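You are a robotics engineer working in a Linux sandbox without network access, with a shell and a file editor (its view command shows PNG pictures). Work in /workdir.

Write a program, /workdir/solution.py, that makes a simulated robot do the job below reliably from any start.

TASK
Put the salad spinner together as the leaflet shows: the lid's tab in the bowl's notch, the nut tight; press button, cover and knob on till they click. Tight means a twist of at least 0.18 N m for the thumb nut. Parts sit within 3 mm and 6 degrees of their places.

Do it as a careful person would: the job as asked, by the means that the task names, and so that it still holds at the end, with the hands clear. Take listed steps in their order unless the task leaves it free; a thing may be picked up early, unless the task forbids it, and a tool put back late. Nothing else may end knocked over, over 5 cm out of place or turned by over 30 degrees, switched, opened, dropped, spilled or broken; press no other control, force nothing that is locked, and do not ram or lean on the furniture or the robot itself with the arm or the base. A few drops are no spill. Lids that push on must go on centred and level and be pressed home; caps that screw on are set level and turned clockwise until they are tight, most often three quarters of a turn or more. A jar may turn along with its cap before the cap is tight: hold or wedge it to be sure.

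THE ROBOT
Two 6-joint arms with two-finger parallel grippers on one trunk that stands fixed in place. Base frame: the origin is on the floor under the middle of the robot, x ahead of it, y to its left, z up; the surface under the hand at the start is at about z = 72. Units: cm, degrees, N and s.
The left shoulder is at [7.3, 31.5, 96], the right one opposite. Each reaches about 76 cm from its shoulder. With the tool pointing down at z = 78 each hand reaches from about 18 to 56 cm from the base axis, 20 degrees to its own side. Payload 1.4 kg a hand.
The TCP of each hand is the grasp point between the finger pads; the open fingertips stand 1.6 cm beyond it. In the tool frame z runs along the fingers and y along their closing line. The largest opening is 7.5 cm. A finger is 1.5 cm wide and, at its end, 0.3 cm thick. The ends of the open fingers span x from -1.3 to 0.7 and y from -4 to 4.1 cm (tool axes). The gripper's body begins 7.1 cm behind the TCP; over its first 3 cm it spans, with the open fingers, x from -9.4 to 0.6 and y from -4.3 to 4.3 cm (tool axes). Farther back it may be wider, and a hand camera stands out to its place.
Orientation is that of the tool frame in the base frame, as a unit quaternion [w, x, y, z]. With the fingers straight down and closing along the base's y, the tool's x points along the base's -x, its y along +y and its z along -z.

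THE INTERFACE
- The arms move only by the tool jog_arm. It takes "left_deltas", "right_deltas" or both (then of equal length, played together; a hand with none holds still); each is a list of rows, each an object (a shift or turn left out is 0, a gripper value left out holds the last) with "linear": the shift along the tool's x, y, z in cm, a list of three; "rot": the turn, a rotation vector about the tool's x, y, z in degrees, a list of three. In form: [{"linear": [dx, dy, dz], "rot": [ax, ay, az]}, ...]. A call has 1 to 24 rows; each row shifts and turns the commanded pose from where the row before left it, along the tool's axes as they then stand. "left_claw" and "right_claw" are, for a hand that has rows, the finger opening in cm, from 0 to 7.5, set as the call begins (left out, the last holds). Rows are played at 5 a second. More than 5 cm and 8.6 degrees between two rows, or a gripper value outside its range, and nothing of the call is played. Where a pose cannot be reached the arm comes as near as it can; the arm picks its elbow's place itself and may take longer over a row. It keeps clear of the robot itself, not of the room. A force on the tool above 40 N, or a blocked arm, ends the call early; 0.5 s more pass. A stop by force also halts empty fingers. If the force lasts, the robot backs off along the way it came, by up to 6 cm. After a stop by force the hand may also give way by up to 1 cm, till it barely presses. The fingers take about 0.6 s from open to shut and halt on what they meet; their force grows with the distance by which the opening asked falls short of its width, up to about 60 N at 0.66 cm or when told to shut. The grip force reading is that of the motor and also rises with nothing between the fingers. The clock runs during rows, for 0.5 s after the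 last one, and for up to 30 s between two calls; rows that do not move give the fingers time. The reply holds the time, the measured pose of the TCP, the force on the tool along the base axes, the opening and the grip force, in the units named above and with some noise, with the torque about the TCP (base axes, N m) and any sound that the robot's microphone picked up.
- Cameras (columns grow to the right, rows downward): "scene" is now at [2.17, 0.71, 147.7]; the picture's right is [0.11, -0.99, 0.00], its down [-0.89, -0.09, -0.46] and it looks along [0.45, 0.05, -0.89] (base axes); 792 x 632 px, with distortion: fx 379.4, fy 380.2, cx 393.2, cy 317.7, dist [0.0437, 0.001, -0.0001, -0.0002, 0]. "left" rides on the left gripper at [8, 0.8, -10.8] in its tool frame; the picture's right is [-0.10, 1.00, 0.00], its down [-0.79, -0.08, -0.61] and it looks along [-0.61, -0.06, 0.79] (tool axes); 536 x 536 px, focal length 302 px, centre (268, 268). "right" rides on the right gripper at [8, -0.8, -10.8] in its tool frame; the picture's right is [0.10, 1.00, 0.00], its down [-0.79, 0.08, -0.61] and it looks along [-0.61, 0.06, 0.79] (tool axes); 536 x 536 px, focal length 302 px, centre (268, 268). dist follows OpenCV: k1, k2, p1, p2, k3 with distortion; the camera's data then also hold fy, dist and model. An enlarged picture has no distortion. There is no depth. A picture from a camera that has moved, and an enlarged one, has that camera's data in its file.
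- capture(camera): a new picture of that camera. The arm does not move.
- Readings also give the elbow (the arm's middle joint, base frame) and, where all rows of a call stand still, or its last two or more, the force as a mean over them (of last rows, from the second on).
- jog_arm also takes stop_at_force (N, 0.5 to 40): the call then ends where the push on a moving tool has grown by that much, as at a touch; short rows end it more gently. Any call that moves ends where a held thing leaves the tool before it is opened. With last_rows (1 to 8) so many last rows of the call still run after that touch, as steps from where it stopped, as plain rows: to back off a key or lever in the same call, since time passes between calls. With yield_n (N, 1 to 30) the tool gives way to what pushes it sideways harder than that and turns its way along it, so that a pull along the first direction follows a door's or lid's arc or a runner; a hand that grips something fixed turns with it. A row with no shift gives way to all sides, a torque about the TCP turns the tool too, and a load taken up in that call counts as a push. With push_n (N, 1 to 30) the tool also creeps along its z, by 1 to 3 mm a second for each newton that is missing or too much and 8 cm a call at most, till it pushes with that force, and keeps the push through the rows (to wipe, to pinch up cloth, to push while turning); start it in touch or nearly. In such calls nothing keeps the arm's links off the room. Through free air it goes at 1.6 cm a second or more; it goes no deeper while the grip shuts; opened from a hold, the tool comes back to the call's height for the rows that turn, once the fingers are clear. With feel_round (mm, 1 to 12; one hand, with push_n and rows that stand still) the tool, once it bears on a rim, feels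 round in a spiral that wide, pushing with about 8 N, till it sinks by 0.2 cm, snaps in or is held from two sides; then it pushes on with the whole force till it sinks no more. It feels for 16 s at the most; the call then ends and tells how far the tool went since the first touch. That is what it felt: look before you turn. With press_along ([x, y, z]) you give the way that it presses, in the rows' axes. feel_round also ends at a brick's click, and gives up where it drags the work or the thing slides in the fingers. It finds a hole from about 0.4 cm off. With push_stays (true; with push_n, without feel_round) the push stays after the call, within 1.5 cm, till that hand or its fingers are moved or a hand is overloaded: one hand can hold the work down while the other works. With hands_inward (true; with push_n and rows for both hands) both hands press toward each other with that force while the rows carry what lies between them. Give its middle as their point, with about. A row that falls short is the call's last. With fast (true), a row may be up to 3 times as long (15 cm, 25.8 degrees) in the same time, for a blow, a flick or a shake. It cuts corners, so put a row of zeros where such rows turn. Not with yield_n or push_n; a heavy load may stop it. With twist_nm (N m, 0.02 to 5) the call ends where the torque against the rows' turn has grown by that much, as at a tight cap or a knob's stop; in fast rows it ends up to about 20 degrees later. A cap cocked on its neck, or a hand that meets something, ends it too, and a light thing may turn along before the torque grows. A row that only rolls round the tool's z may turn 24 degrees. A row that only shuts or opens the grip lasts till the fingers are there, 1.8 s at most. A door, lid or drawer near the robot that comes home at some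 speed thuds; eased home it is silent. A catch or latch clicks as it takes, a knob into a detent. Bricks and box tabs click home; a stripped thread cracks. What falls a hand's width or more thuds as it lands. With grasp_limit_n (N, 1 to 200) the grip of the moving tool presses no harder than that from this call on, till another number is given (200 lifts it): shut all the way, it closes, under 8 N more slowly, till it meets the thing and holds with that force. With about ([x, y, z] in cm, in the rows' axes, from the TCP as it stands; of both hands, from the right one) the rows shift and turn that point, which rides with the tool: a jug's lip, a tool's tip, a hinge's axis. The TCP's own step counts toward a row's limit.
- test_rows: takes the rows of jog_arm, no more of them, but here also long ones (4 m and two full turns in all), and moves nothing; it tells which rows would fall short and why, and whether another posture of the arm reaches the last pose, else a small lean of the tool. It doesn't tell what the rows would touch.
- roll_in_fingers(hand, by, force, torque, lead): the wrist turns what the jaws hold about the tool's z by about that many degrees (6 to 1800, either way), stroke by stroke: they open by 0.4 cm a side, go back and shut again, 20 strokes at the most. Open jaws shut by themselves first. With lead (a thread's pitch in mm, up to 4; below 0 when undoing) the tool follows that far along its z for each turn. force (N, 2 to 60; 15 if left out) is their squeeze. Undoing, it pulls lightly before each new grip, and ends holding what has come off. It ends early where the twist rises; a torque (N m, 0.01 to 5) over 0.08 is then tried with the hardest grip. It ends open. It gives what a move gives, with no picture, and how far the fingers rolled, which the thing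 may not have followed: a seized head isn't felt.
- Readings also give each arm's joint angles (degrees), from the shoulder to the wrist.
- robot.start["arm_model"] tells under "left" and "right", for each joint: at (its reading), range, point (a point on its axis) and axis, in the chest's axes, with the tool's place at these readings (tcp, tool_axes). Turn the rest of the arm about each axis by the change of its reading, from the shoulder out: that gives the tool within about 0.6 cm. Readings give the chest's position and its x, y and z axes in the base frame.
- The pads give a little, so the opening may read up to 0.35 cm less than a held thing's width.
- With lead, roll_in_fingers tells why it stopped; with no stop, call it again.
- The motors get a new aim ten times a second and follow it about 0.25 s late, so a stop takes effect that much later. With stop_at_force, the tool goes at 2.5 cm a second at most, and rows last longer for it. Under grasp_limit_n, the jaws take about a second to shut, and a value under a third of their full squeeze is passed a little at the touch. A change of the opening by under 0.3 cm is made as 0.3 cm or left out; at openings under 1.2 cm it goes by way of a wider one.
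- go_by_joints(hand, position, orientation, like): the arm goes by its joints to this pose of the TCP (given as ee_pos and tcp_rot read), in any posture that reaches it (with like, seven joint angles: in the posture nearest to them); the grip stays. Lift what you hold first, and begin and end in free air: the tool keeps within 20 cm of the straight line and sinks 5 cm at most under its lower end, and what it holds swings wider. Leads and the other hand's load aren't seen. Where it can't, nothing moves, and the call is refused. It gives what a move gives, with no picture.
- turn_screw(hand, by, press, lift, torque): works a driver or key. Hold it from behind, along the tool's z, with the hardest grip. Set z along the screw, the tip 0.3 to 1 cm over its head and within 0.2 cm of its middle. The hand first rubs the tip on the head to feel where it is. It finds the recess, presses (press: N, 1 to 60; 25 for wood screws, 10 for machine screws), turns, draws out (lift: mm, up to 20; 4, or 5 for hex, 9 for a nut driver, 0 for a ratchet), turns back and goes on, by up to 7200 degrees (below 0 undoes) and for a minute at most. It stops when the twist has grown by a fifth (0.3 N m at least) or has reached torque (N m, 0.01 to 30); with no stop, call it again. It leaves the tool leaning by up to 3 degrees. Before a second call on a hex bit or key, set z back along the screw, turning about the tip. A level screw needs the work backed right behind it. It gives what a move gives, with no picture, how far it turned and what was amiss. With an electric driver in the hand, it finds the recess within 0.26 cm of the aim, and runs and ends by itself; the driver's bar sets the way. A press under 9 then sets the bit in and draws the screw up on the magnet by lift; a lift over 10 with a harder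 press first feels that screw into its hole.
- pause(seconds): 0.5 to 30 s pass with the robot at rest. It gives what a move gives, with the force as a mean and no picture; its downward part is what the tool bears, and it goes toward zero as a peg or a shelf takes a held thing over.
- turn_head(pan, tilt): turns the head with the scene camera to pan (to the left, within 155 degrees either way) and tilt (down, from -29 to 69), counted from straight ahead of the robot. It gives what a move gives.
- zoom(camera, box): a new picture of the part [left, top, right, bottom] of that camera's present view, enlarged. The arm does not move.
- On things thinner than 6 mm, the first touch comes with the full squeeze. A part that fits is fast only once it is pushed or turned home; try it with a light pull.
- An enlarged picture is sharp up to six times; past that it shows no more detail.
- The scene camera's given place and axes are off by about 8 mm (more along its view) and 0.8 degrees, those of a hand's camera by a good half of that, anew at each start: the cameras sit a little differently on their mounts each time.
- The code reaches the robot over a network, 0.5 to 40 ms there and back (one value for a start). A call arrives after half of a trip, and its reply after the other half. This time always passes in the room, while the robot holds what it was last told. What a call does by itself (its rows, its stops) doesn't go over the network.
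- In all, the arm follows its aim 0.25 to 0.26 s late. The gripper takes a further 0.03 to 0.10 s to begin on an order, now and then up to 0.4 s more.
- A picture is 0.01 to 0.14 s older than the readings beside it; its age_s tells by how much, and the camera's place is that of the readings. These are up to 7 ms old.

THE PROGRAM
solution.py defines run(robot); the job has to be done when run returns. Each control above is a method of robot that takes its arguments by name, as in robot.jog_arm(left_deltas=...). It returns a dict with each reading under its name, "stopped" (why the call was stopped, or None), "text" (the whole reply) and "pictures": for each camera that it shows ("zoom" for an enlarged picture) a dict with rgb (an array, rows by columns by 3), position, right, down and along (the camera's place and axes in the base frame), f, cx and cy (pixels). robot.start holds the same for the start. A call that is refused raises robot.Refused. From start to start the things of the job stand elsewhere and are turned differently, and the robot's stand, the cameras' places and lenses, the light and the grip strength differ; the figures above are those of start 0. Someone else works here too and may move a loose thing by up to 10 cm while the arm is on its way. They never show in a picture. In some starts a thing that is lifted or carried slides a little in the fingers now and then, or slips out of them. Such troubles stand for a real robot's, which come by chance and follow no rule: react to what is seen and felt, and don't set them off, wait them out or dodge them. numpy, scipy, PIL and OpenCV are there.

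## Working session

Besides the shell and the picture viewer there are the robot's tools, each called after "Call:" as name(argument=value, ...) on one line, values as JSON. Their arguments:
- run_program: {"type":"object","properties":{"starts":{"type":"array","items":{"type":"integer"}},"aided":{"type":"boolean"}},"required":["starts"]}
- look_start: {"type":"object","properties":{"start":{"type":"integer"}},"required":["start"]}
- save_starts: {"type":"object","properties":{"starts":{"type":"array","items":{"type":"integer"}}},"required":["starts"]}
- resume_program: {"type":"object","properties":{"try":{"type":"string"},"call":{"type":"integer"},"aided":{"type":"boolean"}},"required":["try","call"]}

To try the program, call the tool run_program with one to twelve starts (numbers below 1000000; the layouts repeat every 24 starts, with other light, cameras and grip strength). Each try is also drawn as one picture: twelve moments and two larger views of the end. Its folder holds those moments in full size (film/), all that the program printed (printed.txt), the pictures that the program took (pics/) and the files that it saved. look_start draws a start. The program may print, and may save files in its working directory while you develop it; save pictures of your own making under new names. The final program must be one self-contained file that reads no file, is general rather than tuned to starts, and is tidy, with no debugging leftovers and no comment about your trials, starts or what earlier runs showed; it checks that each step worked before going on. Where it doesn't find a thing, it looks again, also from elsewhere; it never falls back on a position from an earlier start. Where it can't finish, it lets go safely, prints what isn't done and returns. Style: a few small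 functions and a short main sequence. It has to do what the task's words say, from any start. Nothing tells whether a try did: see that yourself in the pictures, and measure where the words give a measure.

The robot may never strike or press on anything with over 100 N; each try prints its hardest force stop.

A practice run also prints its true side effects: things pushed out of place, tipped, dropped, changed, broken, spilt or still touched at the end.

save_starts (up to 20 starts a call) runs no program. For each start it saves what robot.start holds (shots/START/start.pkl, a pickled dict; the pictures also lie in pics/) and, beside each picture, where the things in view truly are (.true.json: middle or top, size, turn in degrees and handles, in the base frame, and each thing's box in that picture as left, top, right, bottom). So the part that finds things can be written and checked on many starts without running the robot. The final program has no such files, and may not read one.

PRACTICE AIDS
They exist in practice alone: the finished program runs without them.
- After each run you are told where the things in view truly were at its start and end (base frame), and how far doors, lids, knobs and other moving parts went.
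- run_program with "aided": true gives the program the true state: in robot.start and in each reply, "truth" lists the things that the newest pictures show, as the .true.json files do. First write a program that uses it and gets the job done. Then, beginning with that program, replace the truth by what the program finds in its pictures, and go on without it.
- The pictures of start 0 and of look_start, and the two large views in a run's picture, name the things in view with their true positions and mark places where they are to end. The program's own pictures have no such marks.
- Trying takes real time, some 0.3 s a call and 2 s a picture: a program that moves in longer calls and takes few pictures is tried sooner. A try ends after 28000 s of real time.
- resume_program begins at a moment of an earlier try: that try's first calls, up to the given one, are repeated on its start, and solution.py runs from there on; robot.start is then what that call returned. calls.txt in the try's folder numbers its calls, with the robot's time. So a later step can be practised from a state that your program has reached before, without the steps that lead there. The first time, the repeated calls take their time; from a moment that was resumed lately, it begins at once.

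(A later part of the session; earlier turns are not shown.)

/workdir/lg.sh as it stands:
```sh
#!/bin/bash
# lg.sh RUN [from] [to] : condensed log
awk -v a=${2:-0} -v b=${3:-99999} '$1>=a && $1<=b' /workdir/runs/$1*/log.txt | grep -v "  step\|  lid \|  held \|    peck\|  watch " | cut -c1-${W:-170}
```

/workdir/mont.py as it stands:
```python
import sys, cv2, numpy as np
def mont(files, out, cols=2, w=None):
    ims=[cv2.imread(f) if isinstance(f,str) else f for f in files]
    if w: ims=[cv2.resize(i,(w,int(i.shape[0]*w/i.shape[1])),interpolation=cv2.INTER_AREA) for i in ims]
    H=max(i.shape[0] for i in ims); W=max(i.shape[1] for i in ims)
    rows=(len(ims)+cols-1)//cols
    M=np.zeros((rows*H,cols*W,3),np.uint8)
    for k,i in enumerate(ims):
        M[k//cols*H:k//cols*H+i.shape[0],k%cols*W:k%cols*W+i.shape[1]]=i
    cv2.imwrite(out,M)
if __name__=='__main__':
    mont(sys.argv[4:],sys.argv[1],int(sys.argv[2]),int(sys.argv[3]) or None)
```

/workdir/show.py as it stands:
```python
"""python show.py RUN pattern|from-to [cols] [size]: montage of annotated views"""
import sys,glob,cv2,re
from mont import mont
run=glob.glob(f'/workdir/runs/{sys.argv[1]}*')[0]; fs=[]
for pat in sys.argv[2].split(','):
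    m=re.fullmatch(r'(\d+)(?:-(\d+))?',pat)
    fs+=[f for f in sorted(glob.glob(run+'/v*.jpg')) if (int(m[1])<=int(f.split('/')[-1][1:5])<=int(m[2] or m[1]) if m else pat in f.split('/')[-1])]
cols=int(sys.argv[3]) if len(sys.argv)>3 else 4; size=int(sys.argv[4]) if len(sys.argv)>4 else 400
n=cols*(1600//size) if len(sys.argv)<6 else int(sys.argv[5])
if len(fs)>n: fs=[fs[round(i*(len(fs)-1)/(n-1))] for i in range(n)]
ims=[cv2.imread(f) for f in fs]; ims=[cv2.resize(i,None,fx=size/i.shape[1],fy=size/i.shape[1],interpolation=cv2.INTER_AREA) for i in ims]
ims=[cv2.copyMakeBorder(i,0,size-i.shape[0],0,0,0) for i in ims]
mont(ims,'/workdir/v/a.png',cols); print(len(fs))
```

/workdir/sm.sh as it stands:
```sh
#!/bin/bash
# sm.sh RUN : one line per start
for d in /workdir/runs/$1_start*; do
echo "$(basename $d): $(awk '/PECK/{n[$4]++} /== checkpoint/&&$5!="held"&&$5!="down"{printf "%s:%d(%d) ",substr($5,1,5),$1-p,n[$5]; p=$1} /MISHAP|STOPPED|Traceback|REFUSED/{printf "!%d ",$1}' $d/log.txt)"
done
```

View /workdir/v/a.png

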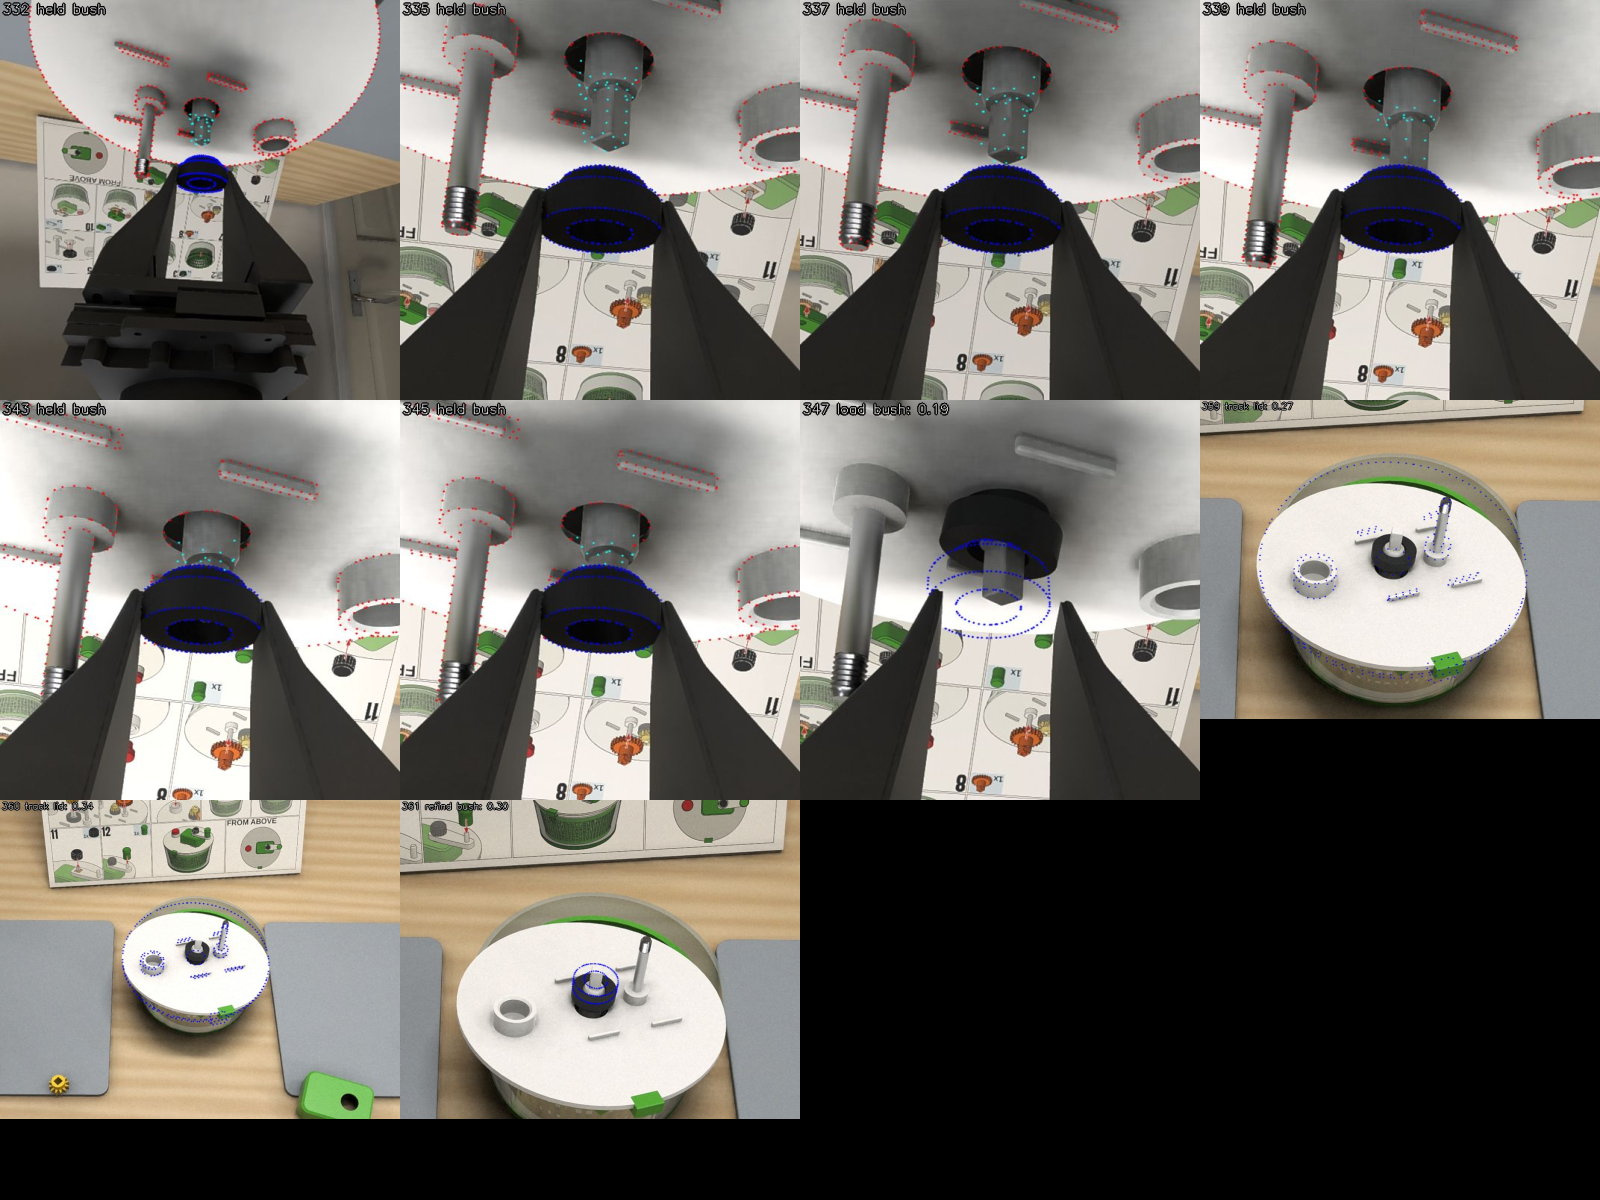

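```bash
cd /workdir && python - <<'E'
import pickle
m=pickle.load(open('runs/054_start43/moves.pkl','rb'))
for r in m:
    if 340<=r['call']<=356: print(r['call'],r['side'],r['grip_width'],r['grip_force'],r['ee_pos'],r['ft_force'])
E
sed -n 340,356p runs/054_start43/calls.txt | cut -c1-150; grep -h "slipped\|left the tool" runs/05[0-4]*/log.txt | head -40
```

```text
340 right 3.07 40.0 [54.36, -7.59, 85.99] [-2.5, -0.7, 0.7]
341 right 3.07 40.5 [54.38, -7.64, 85.96] [-1.7, -0.9, 1.4]
342 right 3.07 40.4 [54.29, -7.69, 85.4] [-2.5, -0.4, 0.5]
344 right 3.07 40.2 [54.5, -7.55, 85.51] [-0.2, 0.2, 0.7]
346 right 3.08 0.1 [54.84, -7.38, 85.54] [-1.3, -1.1, 1.0]
348 right 0.98 40.6 [54.54, -7.55, 86.15] [0.8, 0.8, -3.3]
349 right 0.98 40.3 [54.56, -7.59, 87.33] [3.9, 0.6, -1.9]
350 right 0.98 40.7 [54.53, -7.5, 89.14] [-2.8, -2.3, -1.8]
351 right 0.0 39.0 [47.39, -2.6, 92.77] [-0.2, 0.9, -0.1]
352 right 0.0 39.7 [47.39, -2.6, 92.77] [0.1, -0.7, -0.5]
353 right 1.2 0.1 [47.43, -2.63, 92.78] [-1.5, -0.7, -0.2]
354 right 1.2 0.0 [47.25, -2.82, 93.6] [0.4, 0.2, -1.3]
355 right 1.2 0.1 [47.56, -2.51, 95.37] [-1.0, -1.7, -1.9]
356 right 1.2 0.0 [28.67, -48.91, 103.0] [2.0, -1.2, 1.3]
340 384.2 s go_by_joints
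341 385.0 s go_by_joints
342 385.7 s go_by_joints
343 385.8 s zoom
344 386.8 s go_by_joints
345 386.9 s zoom
346 387.9 s go_by_joints
347 387.9 s zoom
348 389.6 s go_by_joints
349 390.3 s go_by_joints
350 391.2 s go_by_joints
351 393.6 s jog_arm
352 394.3 s go_by_joints
353 395.9 s jog_arm
354 396.7 s go_by_joints
355 397.5 s go_by_joints
356 402.9 s jog_arm
 846  755    REPLY jog_arm ['stopped in row 9 (right hand): the held thing left the tool; the commanded pose is now the measured one']
 846  755   MISHAP cover the right arm stopped in row 9 (right hand): the held thing left the tool; the commanded pose is now the measured one
 709  732    REPLY jog_arm ['heard: thud', 'stopped in row 6 (right hand): the held thing left the tool; the commanded pose is now the measured one']
 709  732   MISHAP crank the right arm stopped in row 6 (right hand): the held thing left the tool; the commanded pose is now the measured one
 347  376   MISHAP small gear it has slipped
 333  344    REPLY go_by_joints ['stopped (left hand): the held thing left the tool; the commanded pose is now the measured one']
 333  344   MISHAP bush the left arm stopped (left hand): the held thing left the tool; the commanded pose is now the measured one
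 347  388   MISHAP bush it has slipped
 351  394    REPLY jog_arm ['stopped in row 7 (right hand): the held thing left the tool; the commanded pose is now the measured one']
 351  394   MISHAP clearing the right arm stopped in row 7 (right hand): the held thing left the tool; the commanded pose is now the measured one
1188 1513    REPLY go_by_joints ['stopped (right hand): the held thing left the tool; the commanded pose is now the measured one']
1188 1513   MISHAP knob the right arm stopped (right hand): the held thing left the tool; the commanded pose is now the measured one
```

```bash
cd /workdir && grep -n "find\|MISHAP\|STOPPED" runs/054_start68/log.txt | cut -c1-160; python show.py 054_start68 find_large 3 400 9
```

```text
2:   8   11   find basket [ 63.9 -28.5  76. ] 0.90 (62.70 -29.42 72.41 t0.2 y-0.4)
3:  10   11   find drive plate [63.6 18.  73.7] 0.22 (61.93 17.65 73.08 t12.1 y-3.9)
4:  11   11   find drive plate [ 70.5 -54.   73.7] 0.78 (70.81 -52.11 73.32 t0.2 y58.2)
5:  13   11   find lid [63.  18.  73.8] 0.85 (64.04 18.50 73.64 t0.2 y-79.8)
6:  15   11   find bowl [59.6  -7.28 76.97] 0.81 (59.67 -7.10 72.05 t0.1 y-90.0)
7:  17   11   find cover [ 41.1 -12.6  74.5] 0.91 (41.74 -12.83 72.11 t0.0 y-78.0)
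8:  19   11   find crank [ 42.6 -39.6  73.2] 0.92 (43.68 -37.03 72.99 t13.4 y-121.6)
9:  21   11   find large gear [42.6 19.8 73.5] 0.66 (42.81 19.85 72.98 t12.4 y-1.2)
10:  23   11   find large gear [42.6 19.8 73.5] 0.65 (42.79 19.84 73.01 t12.5 y-1.2)
11:  30   31   find large gear [39.9 18.  73.5] 0.63 (39.90 18.18 73.84 t5.9 y-1.7)
12:  30   31   STOPPED the left arm cannot reach there
3
```

View /workdir/v/a.png

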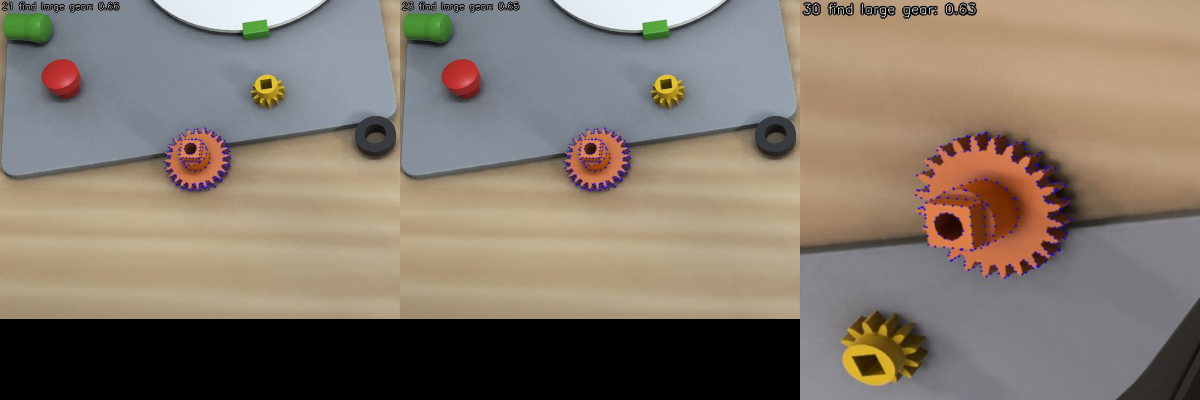

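```bash
cd /workdir && python - <<'E'
import pickle,glob
for f in sorted(glob.glob('runs/05[0-4]*/moves.pkl')):
    m=pickle.load(open(f,'rb'))
    for side in ('left','right'):
        mm=[r for r in m if r['side']==side]
        for i,r in enumerate(mm[1:-1],1):
            p=mm[i-1]
            if r['load'] and p['load'] and p['grip_force']>20 and (r['grip_force']<20 or abs(r['grip_width']-p['grip_width'])>0.08) and r['grip_width']-p['grip_width']<0.3:
                print(f.split('/')[1],r['call'],side,r['load'],[(x['grip_width'],x['grip_force']) for x in mm[i-1:i+3]])
E
```

```text
051_start30 511 right cover [(5.73, 35.3), (5.79, 0.6), (5.73, 34.6), (5.73, 34.5)]
051_start30 846 right cover [(5.73, 34.7), (0.0, 10.7), (0.0, 45.8), (1.22, 0.0)]
051_start32 709 right crank [(0.64, 45.1), (0.0, 43.6), (0.0, 43.6), (1.2, 0.1)]
052_start26 332 left bush [(3.06, 36.3), (3.08, 0.5), (0.88, 0.1), (0.0, 40.5)]
052_start43 541 right cover [(5.74, 40.1), (5.8, 0.2), (5.75, 41.6), (5.75, 40.2)]
052_start60 105 right basket [(0.5, 32.1), (0.79, 0.1), (0.79, 0.1), (0.79, 0.1)]
054_start43 346 right bush [(3.07, 40.2), (3.08, 0.1), (0.98, 40.6), (0.98, 40.3)]
054_start43 351 right bush [(0.98, 40.7), (0.0, 39.0), (0.0, 39.7), (1.2, 0.1)]
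054_start63 1187 right knob [(2.11, 29.7), (1.56, 0.0), (0.0, 0.0), (0.0, 41.2)]
```

```bash
cd /workdir && grep -h "swivel True" -A1 runs/05[34]*/log.txt | cut -c1-200; grep -c "swivel True" runs/054*/log.txt; grep "MISHAP" runs/054*/log.txt | grep -v start43 | cut -c1-200; ./sm.sh 054
```

```text
 544    0   swivel True 17.72 1.47 (58.86 -7.28 82.29 t0.0 y-104.0)
 544    0   swivel right 2.50 [-5.77 -0.85  1.66] [ 31.98  50.29 -17.08 -79.48 -11.61 -11.66]
--
 239  260   swivel True 3.53 0.99 (55.05 -7.90 82.31 t0.0 y-105.2)
 239  260   swivel right 0.06 [ 3.67 -0.37  3.39] [ 21.01  51.07 -29.68 -43.01   3.16   7.47]
runs/054_start26/log.txt:0
runs/054_start41/log.txt:0
runs/054_start43/log.txt:1
runs/054_start47/log.txt:0
runs/054_start48/log.txt:0
runs/054_start54/log.txt:0
runs/054_start56/log.txt:0
runs/054_start58/log.txt:0
runs/054_start62/log.txt:0
runs/054_start63/log.txt:0
runs/054_start68/log.txt:0
runs/054_start79/log.txt:0
runs/054_start41/log.txt: 677  666   MISHAP cover it does not sit right
runs/054_start58/log.txt: 421  470   MISHAP button it is not where it was
runs/054_start62/log.txt:  75   87   MISHAP basket it is not where it was
runs/054_start62/log.txt: 254  276   MISHAP bush it is not where it was
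runs/054_start63/log.txt:1188 1513   MISHAP knob the right arm stopped (right hand): the held thing left the tool; the commanded pose is now the measured one
runs/054_start79/log.txt: 280  280   MISHAP bush it does not sit right
054_start26: surve:66(0) baske:78(3) drive:57(2) lid:65(2) bush:95(2) small:56(1) large:53(2) butto:50(1) cover:134(4) crank:90(2) nut:47(1) tight:304(0) knob:117(2) 
054_start41: surve:65(0) baske:62(2) drive:55(2) lid:85(3) bush:53(2) small:53(1) large:67(2) butto:54(1) !677 cover:188(8) crank:58(2) nut:102(1) tight:308(0) knob:89(1) 
054_start43: surve:81(0) baske:49(2) drive:50(2) lid:57(2) !347 !351 !417 !429 !466 !546 !555 !631 !698 !701 
054_start47: surve:67(0) baske:60(2) drive:48(2) lid:49(2) bush:85(2) small:44(1) large:56(2) butto:48(1) cover:124(4) crank:96(2) nut:47(1) tight:293(0) knob:125(1) 
054_start48: surve:64(0) baske:53(2) drive:55(2) lid:56(2) bush:57(2) small:51(1) large:61(2) butto:49(1) cover:82(4) crank:58(2) nut:47(1) tight:312(0) knob:93(1) 
054_start54: surve:64(0) baske:48(2) drive:53(2) lid:55(2) bush:54(2) small:43(1) large:52(2) butto:52(1) cover:90(4) crank:61(2) nut:46(1) tight:273(0) knob:84(1) 
054_start56: surve:64(0) baske:53(2) drive:55(2) lid:55(2) bush:57(2) small:45(1) large:94(2) butto:50(1) cover:159(6) crank:56(2) nut:52(1) tight:283(0) knob:93(1) 
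054_start58: surve:65(0) baske:56(2) drive:56(2) lid:52(2) bush:89(2) small:41(1) large:54(2) !421 butto:138(1) cover:178(8) crank:90(2) nut:58(1) tight:279(0) knob:85(1) 
054_start62: surve:65(0) !75 baske:70(2) drive:49(2) lid:56(2) !254 bush:70(2) small:52(1) large:58(2) butto:52(1) cover:83(4) crank:51(2) nut:48(1) tight:283(0) knob:134(1) 
054_start63: surve:65(0) baske:51(2) drive:54(2) lid:58(2) bush:97(2) small:50(1) large:96(2) butto:88(1) cover:106(5) crank:99(2) nut:46(1) tight:298(0) !1188 knob:137(2) 
054_start68: !30 
054_start79: surve:65(0) baske:51(2) drive:53(2) lid:52(2) !280 bush:125(4) small:50(1) large:70(2) butto:53(1) cover:83(5) crank:55(2) nut:48(1) tight:328(0) knob:91(1) 
```

```bash
cd /workdir && cat src/kin.py src/models.py build.py ed.py sm.sh
```

```text
import functools

import cv2
import numpy as np
from scipy.spatial.transform import Rotation

UP = np.array([0.0, 0.0, 1.0])
SIDE = {'left': 1.0, 'right': -1.0}
LOW = np.array([-140.0, -85.0, -72.0, -175.0, -85.0, -115.0])
HIGH = np.array([140.0, 115.0, 82.0, -5.0, 85.0, 115.0])
STEADY = np.array([-140.0, -85.0, -50.0, -175.0, -85.0, -115.0])
FLIP = np.diag([-1.0, 1.0, -1.0])


def unit(v):
    v = np.asarray(v, float)
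    return v / np.maximum(np.linalg.norm(v, axis=-1, keepdims=True), 1e-12)


def rot(degrees):
    """Rotation matrix of a rotation vector in degrees."""
    return cv2.Rodrigues(np.radians(np.asarray(degrees, float)))[0]


def rotvec(R):
    return np.degrees(Rotation.from_matrix(R[:3, :3]).as_rotvec())


def pose(p=(0, 0, 0), R=None):
    T = np.eye(4)
    T[:3, 3] = p
    if R is not None:
        T[:3, :3] = R
    return T


def turn(x=0.0, y=0.0, z=0.0):
    return pose(R=rot([x, y, z]))


def inv(T):
    return pose(-T[:3, :3].T @ T[:3, 3], T[:3, :3].T)


def apply(T, points):
    return np.asarray(points, float) @ T[:3, :3].T + T[:3, 3]


def wrap(angle, period=360.0):
    return (angle + period / 2) % period - period / 2


def forward(side, q):
    """Tool pose for the joint angles (yaw, shoulder, elbow, pitch, swing, roll)."""
    T = pose([6, 30 * SIDE[side], 96]) @ turn(z=q[0]) @ pose([2, 0, 0]) @ turn(y=q[1])
    T = T @ pose([0, 0, 26.4]) @ turn(y=q[2]) @ pose([24.5, 0, 6]) @ turn(y=q[3])
    return T @ pose([0, 0, -7.4]) @ turn(x=q[4]) @ turn(z=q[5]) @ pose([-4.4, 0, -16.63], FLIP)


def inverse(side, T):
    """Joint angles for a tool pose, or for many; beyond reach the elbow comes out past its limit."""
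    R = T[..., :3, :3] @ FLIP
    x, y, z = np.moveaxis(T[..., :3, 3] + R @ [4.4, 0, 16.63] - [6, 30 * SIDE[side], 96], -1, 0)
    yaw = np.arctan2(y, x)
    c, s = np.cos(yaw)[..., None], np.sin(yaw)[..., None]
    ahead, across = c * R[..., 0, :] + s * R[..., 1, :], c * R[..., 1, :] - s * R[..., 0, :]
    pitch = np.arctan2(ahead[..., 2], R[..., 2, 2])
    swing, roll = np.arcsin(np.clip(-across[..., 2], -1, 1)), np.arctan2(across[..., 0], across[..., 1])
    r, h = np.hypot(x, y) - 2 + 7.4 * np.sin(pitch), z + 7.4 * np.cos(pitch)
    fore = np.hypot(24.5, 6)
    bend = np.arccos(np.clip((r * r + h * h - 26.4 ** 2 - fore ** 2) / (2 * 26.4 * fore), -1, 1))
    shoulder = np.arctan2(r, h) - np.arctan2(fore * np.sin(bend), 26.4 + fore * np.cos(bend))
    elbow = bend - np.arctan2(24.5, 6)
    return np.degrees(np.stack([yaw, shoulder, elbow, pitch - shoulder - elbow, swing, roll], -1))


def hand_pose(p, heading, lean):
    """Tool pose whose fingers lean from straight down toward the heading."""
    return pose(p, rot([0, 0, heading]) @ rot([0, -lean, 0]) @ FLIP)


def rise(height):
    return pose([0, 0, height])


def twist(A, B, point=(0, 0, 0)):
    """Shift of a point, and turn, in base axes, that take pose A to pose B."""
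    return np.r_[apply(B, point) - apply(A, point), rotvec(B[:3, :3] @ A[:3, :3].T)]


def tilt(T):
    return np.degrees(np.arccos(np.clip(T[2, 2], -1, 1)))


def yaw_of(T):
    return np.degrees(np.arctan2(T[1, 0] - T[0, 1], T[0, 0] + T[1, 1]))


def first(item):
    return item[0]


# ---------------------------------------------------------------- the parts, in cm

TIP = np.array([0.2, 0, 1.44])
FINGER = np.array([[[-8.5, 0.18, -7.0], [0.82, 0.18, -7.0], [0.82, 3.0, -7.0], [-8.5, 2.6, -7.0]],
                   [[-4.5, 0.18, -3.0], [0.82, 0.18, -3.5], [0.82, 1.43, -3.5], [-4.5, 1.06, -3.0]],
                   [[-1.59, 0.0, 0.3], [0.79, 0.0, -1.45], [0.79, 0.61, -1.45], [-1.59, 0.35, 0.3]],
                   [[-0.48, 0.0, 1.43], [0.57, 0.0, 1.44], [0.57, 0.27, 1.44], [-0.48, 0.27, 1.43]]])


def fingertips(opening):
    """The ends of both fingers in the tool frame, as the hand camera sees them."""
    one = FINGER[1:] + [0, opening / 2, 0]
    shape = Shape(one, one[:, ::-1] * [1, -1, 1])
    root = (shape.ends[:, :, 2] < -2.9).all(1)
    shape.normals[root], shape.sharp[root] = 0, False
    return shape


class Hand(Shape):
    """Fingers and body of a hand, for what they hide."""

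    def __init__(self, opening, margin):
        one = FINGER + [0, opening / 2, 0] + margin * np.array([[-1, -1, 1], [1, -1, 1], [1, 1, 1], [-1, 1, 1]])
        super().__init__(one, one[:, ::-1] * [1, -1, 1], prism(oblong(10, 9), -26, -7.1, at=(-4.4, 0)))


def crank_outline():
    arc = circle(0.7, 24)
    half = np.concatenate([[5.9, 0.27] + arc[:7], [[1.4, 1.4]], [-0.7, 0.7] + arc[6:13]])
    return np.concatenate([half, half[::-1] * [1, -1]])


def plug(outline, z, at=(0, 0), depth=0.2):
    """The mouth of a hole at this height."""
    return prism(outline, *sorted((z - depth, z)), at=at)


AXLE, BOSS, PIN = (3.456, 0), (-6.0, 0), (5.5, 0)
SHAFT = [lathe((0.77, 0), (0.77, 2.45), (0.62, 2.6)), prism(oblong(0.79, 0.79), 2.6, 4.0)]
SHAPES = {
    'bowl': Shape(lathe((8.03, 0), (8.03, 0.37), (9.49, 9.93), (7.6, 1.8), (7.1, 0.9), (6.2, 0.45), (0.01, 0.4), n=72),
                  lathe((1.4, 0.55), (1.4, 1.05)), lathe((0.5, 1.05), (0.5, 2.35), (0.1, 2.75), n=24),
                  np.array([[[-0.9, y, 8.85], [0, y, 7.1], [0.9, y, 8.85]] for y in (-9.57, -9.6)])),
    'basket': Shape(lathe((7.06, 0), (8.25, 6.52), (8.45, 6.52), (8.45, 7.39), (7.99, 7.39), (7.99, 6.52), (6.7, 1.8),
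                          (6.3, 0.9), (5.5, 0.3), (0.01, 0.1), n=72), lathe((1.3, 0.3), (1.3, 1.08)), plug(circle(0.56), 1.08)),
    'drive plate': Shape(lathe((8.45, -0.3), (8.45, 0), n=72), *SHAFT,
                         *[apply(turn(z=45 * k), prism(oblong(6.58, 0.16), 0, 0.13, at=(4.49, 0))) for k in range(8)]),
    'lid': Shape(lathe((9.7, -0.4), (9.7, 0), n=72), plug(circle(1.22), 0), lathe((0.9, 0), (0.9, 0.85), at=AXLE),
                 lathe((0.38, 0.85), (0.38, 5.38), (0.29, 5.48), at=AXLE, n=24),
                 lathe((1.5, 0), (1.5, 1.4), at=BOSS), plug(circle(1.2), 1.4, BOSS),
                 *[prism(oblong(2.36, 0.2), 0, 0.32, at=(x, y)) for x in (-0.4, 4.23) for y in (-3.11, 3.11)],
                 prism(oblong(2.0, 1.15), -0.8, 0, at=(0, -9.5))),
    'bush': Shape(lathe((1.03, 0), (1.15, 0.12), (1.15, 0.6)), lathe((1.6, 0.6), (1.6, 1.4)), plug(circle(0.853), 1.4),
                  plug(circle(0.853), 0, depth=-0.2)),
    'small gear': Shape(prism(cog(12, [(0.88, 0.155), (1.12, 0.125), (1.323, 0.054)]), 0, 0.9), lathe((0.88, 0.9), (0.88, 1.7)),
                        plug(oblong(0.886, 0.886), 1.7), plug(oblong(0.886, 0.886), 0, depth=-0.2)),
    'large gear': Shape(prism(cog(24, [(1.997, 0.154), (2.25, 0.124), (2.443, 0.053)], 7.5), 0, 0.9), lathe((1.02, 0.9), (1.02, 2.6)),
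                        prism(oblong(1.4, 1.4), 2.6, 3.5), plug(circle(0.443, 24), 3.5), plug(circle(0.443, 24), 0, depth=-0.2)),
    'button': Shape(lathe((0.85, 0), (1.0, 0.15), (1.0, 1.42)), lathe((1.4, 1.42), (1.4, 2.31), (0.7, 2.48), (0.01, 2.5))),
    'cover': Shape(loft((oblong(8.7, 5.8, 1.13), 0), (oblong(8.7, 5.8, 1.13), 2.9), (oblong(8.1, 5.2, 0.83), 3.2)),
                   plug(circle(1.12), 3.2, (1.41, 0)), plug(oblong(8.2, 5.3, 0.88), 0, depth=-0.2)),
    'crank': Shape(prism(crank_outline(), 0, 0.9), plug(oblong(1.5, 1.5), 0.9), plug(oblong(1.5, 1.5), 0, depth=-0.2),
                   lathe((0.4, 0.9), (0.4, 2.48), (0.28, 2.6), at=PIN, n=24)),
    'nut': Shape(lathe((1.31, 0), (1.31, 1.2), (1.11, 1.5)), plug(circle(0.45, 24), 0, depth=-0.2)),
    'knob': Shape(lathe((1.09, 0), (1.09, 1.8), (1.245, 2.6), (1.095, 3.1), (0.57, 3.3)), plug(circle(0.55, 24), 0, depth=-0.2)),
}
"""python build.py [final] [level=N] [stop=NAME] [resume=RUN/ck_x.pkl] [exp=FILE]"""
import sys,re,base64,pickle,glob
opt=dict(a.split('=') if '=' in a else (a,1) for a in sys.argv[1:])
text=''.join(open(f'/workdir/src/{k}.py').read() for k in ('kin','vis','models','parts','survey','arm','plan','job'))
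if 'final' in opt:
    text=''.join(l for l in text.splitlines(True) if not re.match(r'\s*dbg(_\w+)?\(',l))
    assert 'dbg' not in text
else:
    res=None
    if 'resume' in opt:
        run,name=opt['resume'].split('/'); f=glob.glob(f'/workdir/runs/{run}*/ck_{name}.pkl')[0]; raw=open(f,'rb').read(); res=base64.b64encode(raw).decode()
        print('resume try',f.split('/')[-2],'call',pickle.loads(raw)['calls'])
    if 'exp' in opt: text+='\n\n'+open(f'/workdir/src/{opt["exp"]}.py').read()
    text+='\n\nRESUME_VALUE = %r\n'%res+open('/workdir/src/debug.py').read().replace('LEVEL_VALUE',str(opt.get('level',1))).replace('STOP_VALUE',repr(opt.get('stop')))
compile(text,'solution','exec'); open('/workdir/solution.py','w').write(text)
def edit(p,*pairs):
    p='/workdir/src/'+p+'.py'; s=open(p).read()
    for a,b in pairs:
        assert s.count(a)==1,(a,s.count(a))
        s=s.replace(a,b)
    open(p,'w').write(s)
#!/bin/bash
# sm.sh RUN : one line per start
for d in /workdir/runs/$1_start*; do
echo "$(basename $d): $(awk '/PECK/{n[$4]++} /== checkpoint/&&$5!="held"&&$5!="down"{printf "%s:%d(%d) ",substr($5,1,5),$1-p,n[$5]; p=$1} /MISHAP|STOPPED|Traceback|REFUSED/{printf "!%d ",$1}' $d/log.txt)"
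done
```

```bash
cd /workdir && W=200 ./lg.sh 054_start79 262 345 | grep -v align; echo; W=200 ./lg.sh 054_start41 560 690 | grep -v "align"; python show.py 054_start79 270-282,inspect_bush 4 400 8
```

```text
 270  273   PECK bush 1.65 to [ 0.01  0.13  1.06 -0.26 -0.97  0.04]
 275  276   down [ 0.4   0.23  0.62  0.   -1.48  0.15]
 275  276 == checkpoint down bush real 391 cpu 56
 280  280   INSPECT bush 0.79 (54.85 -11.92 82.12 t12.1 y-28.9) [ 0.22  0.41 12.2 ] yaw -0.23
 280  280   MISHAP bush it does not sit right
 284  290   track lid 0.79 [-0.08 -0.24 -0.    0.12 -0.01  1.14]
 285  290   refind bush 0.85 (54.88 -12.17 81.98 t12.3 y-29.0)
 285  290   swivel False 1.83 0.98 (54.66 -12.35 82.31 t0.0 y-100.6)
 289  297   INSPECT bush 0.85 (54.81 -12.13 82.08 t12.5 y-28.3) [ 0.27  0.37 12.62] yaw 0.32
 291  306   plan bush right home cost 2.36 q [ 14.2   41.95  -7.97 -59.4   28.95  55.59] [ 22.03  44.31 -13.87 -57.11  -9.65 -20.68] grip [ 0.11 -0.41  2.34]
 296  314   sight bush 0.61 (54.97 -11.98 82.15 t11.9 y-29.3) [ 0.16  0.15  0.07 -0.28  0.55  0.07]
 300  319   sight bush 0.69 (54.88 -11.80 82.18 t12.2 y-27.9) [-0.09  0.18  0.03  0.28 -0.01  0.03]
 305  323   sight bush 0.65 (54.94 -11.99 82.19 t12.1 y-28.6) [ 0.06 -0.19  0.02 -0.05  0.01 -0.  ]
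 307  325   at grip [ 0.03  0.05 -0.11 -0.24 -1.5  -0.58]
 309  328   gripped 3.01 want 3.20 [ 0.03  0.01 -0.13 -0.13 -1.47 -0.62]
 313  330 == checkpoint held bush real 446 cpu 67
 326  341   PECK bush 3.05 to [-0.22  0.08  2.08  1.04 -1.31 -1.97]
 333  345   PECK bush 1.65 to [ 0.06  0.04  1.09  0.6  -1.18 -0.12]
 338  348   down [ 0.03  0.05  0.46  0.57 -0.97 -0.06]
 338  348 == checkpoint down bush real 472 cpu 70
 343  352   INSPECT bush 0.77 (54.66 -12.29 81.71 t0.3 y-103.4) [0.07 0.   0.16] yaw 0.21

 564  585   PECK cover 5.50 to [-0.12 -0.03  4.66  0.27 -2.67  0.1 ]
 573  590   PECK cover 2.60 to [-0.26 -0.04  1.54  0.24 -0.32 -0.  ]
 594  605   PECK cover 1.75 to [-0.11 -0.04  0.74  0.46 -0.23 -0.03]
 603  611   PECK cover 0.60 to [-0.09  0.02  0.37  0.32  0.14 -0.11]
 623  626   PECK cover 0.60 to [-0.1   0.05  0.38  0.59  0.59 -0.07]
 638  637   PECK cover 0.60 to [-0.11  0.06  0.49  0.55  0.08 -0.81]
 650  646   PECK cover 0.60 to [-0.12 -0.05  0.38  0.08 -0.07  0.24]
 661  654   PECK cover 0.60 to [-0.01 -0.    0.12  0.21 -0.41  0.81]
 666  658   down [ 0.04  0.03  0.14  0.34 -0.46  0.75]
 666  658 == checkpoint down cover real 880 cpu 130
 667  658   press 3 [4.4, -1.6, 9.3] [-0.21, 0.13, 0.02] dq [-0.07  0.02  0.23 -0.08  0.21 -0.01]
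 668  659   press 6 [-1.6, -0.7, 8.1] [-0.18, 0.05, -0.01] dq [-0.17  0.1   0.43 -0.17  0.31 -0.01]
 669  660   press 9 [-0.7, -0.9, 11.4] [-0.11, 0.0, 0.02] dq [-0.17  0.14  0.45 -0.07  0.2  -0.01]
 670  661   press 12 [0.9, 0.2, 15.0] [-0.07, 0.08, -0.01] dq [-0.17  0.18  0.51  0.02  0.12 -0.  ]
 671  662    REPLY go_by_joints ['heard: snap']
 671  662   press 15 [-1.2, 1.6, 17.9] [-0.17, 0.13, -0.1] dq [-0.15  0.32  0.53  0.22  0.01 -0.  ]
 677  666   INSPECT cover 0.87 (55.11 -3.23 82.31 t0.4 y-86.4) [0.34 0.02 0.46] yaw 1.96
 677  666   MISHAP cover it does not sit right
 681  675   track lid 0.83 [-0.14  0.01 -0.   -0.   -0.07 -0.31]
 682  675   refind cover 0.82 (55.07 -3.57 82.29 t0.1 y-88.1)
 682  675   swivel False 2.52 0.84 (55.00 -1.52 82.33 t0.0 y-104.8)
 682  675 == checkpoint cover real 903 cpu 134
 683  675   track lid 0.83 [ 0.    0.   -0.    0.16 -0.08  0.18]
 684  675   refind crank 0.91 (37.94 -33.59 72.76 t0.4 y-79.6)
 684  675   swivel False 0 0 (55.00 -1.51 82.33 t0.0 y-89.8)
 684  675   plan crank right home cost 0.81 q [-18.62  26.83  42.2  -91.64  11.16  26.24] [ 22.98  47.33 -29.69 -40.77 -10.14 -21.82] grip [ 5.5  -0.43  2.59]
 688  685   sight crank 0.94 (37.40 -33.52 72.45 t0.8 y-79.3) [-0.71  0.24  0.04  0.07  1.08  0.35]
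6
```

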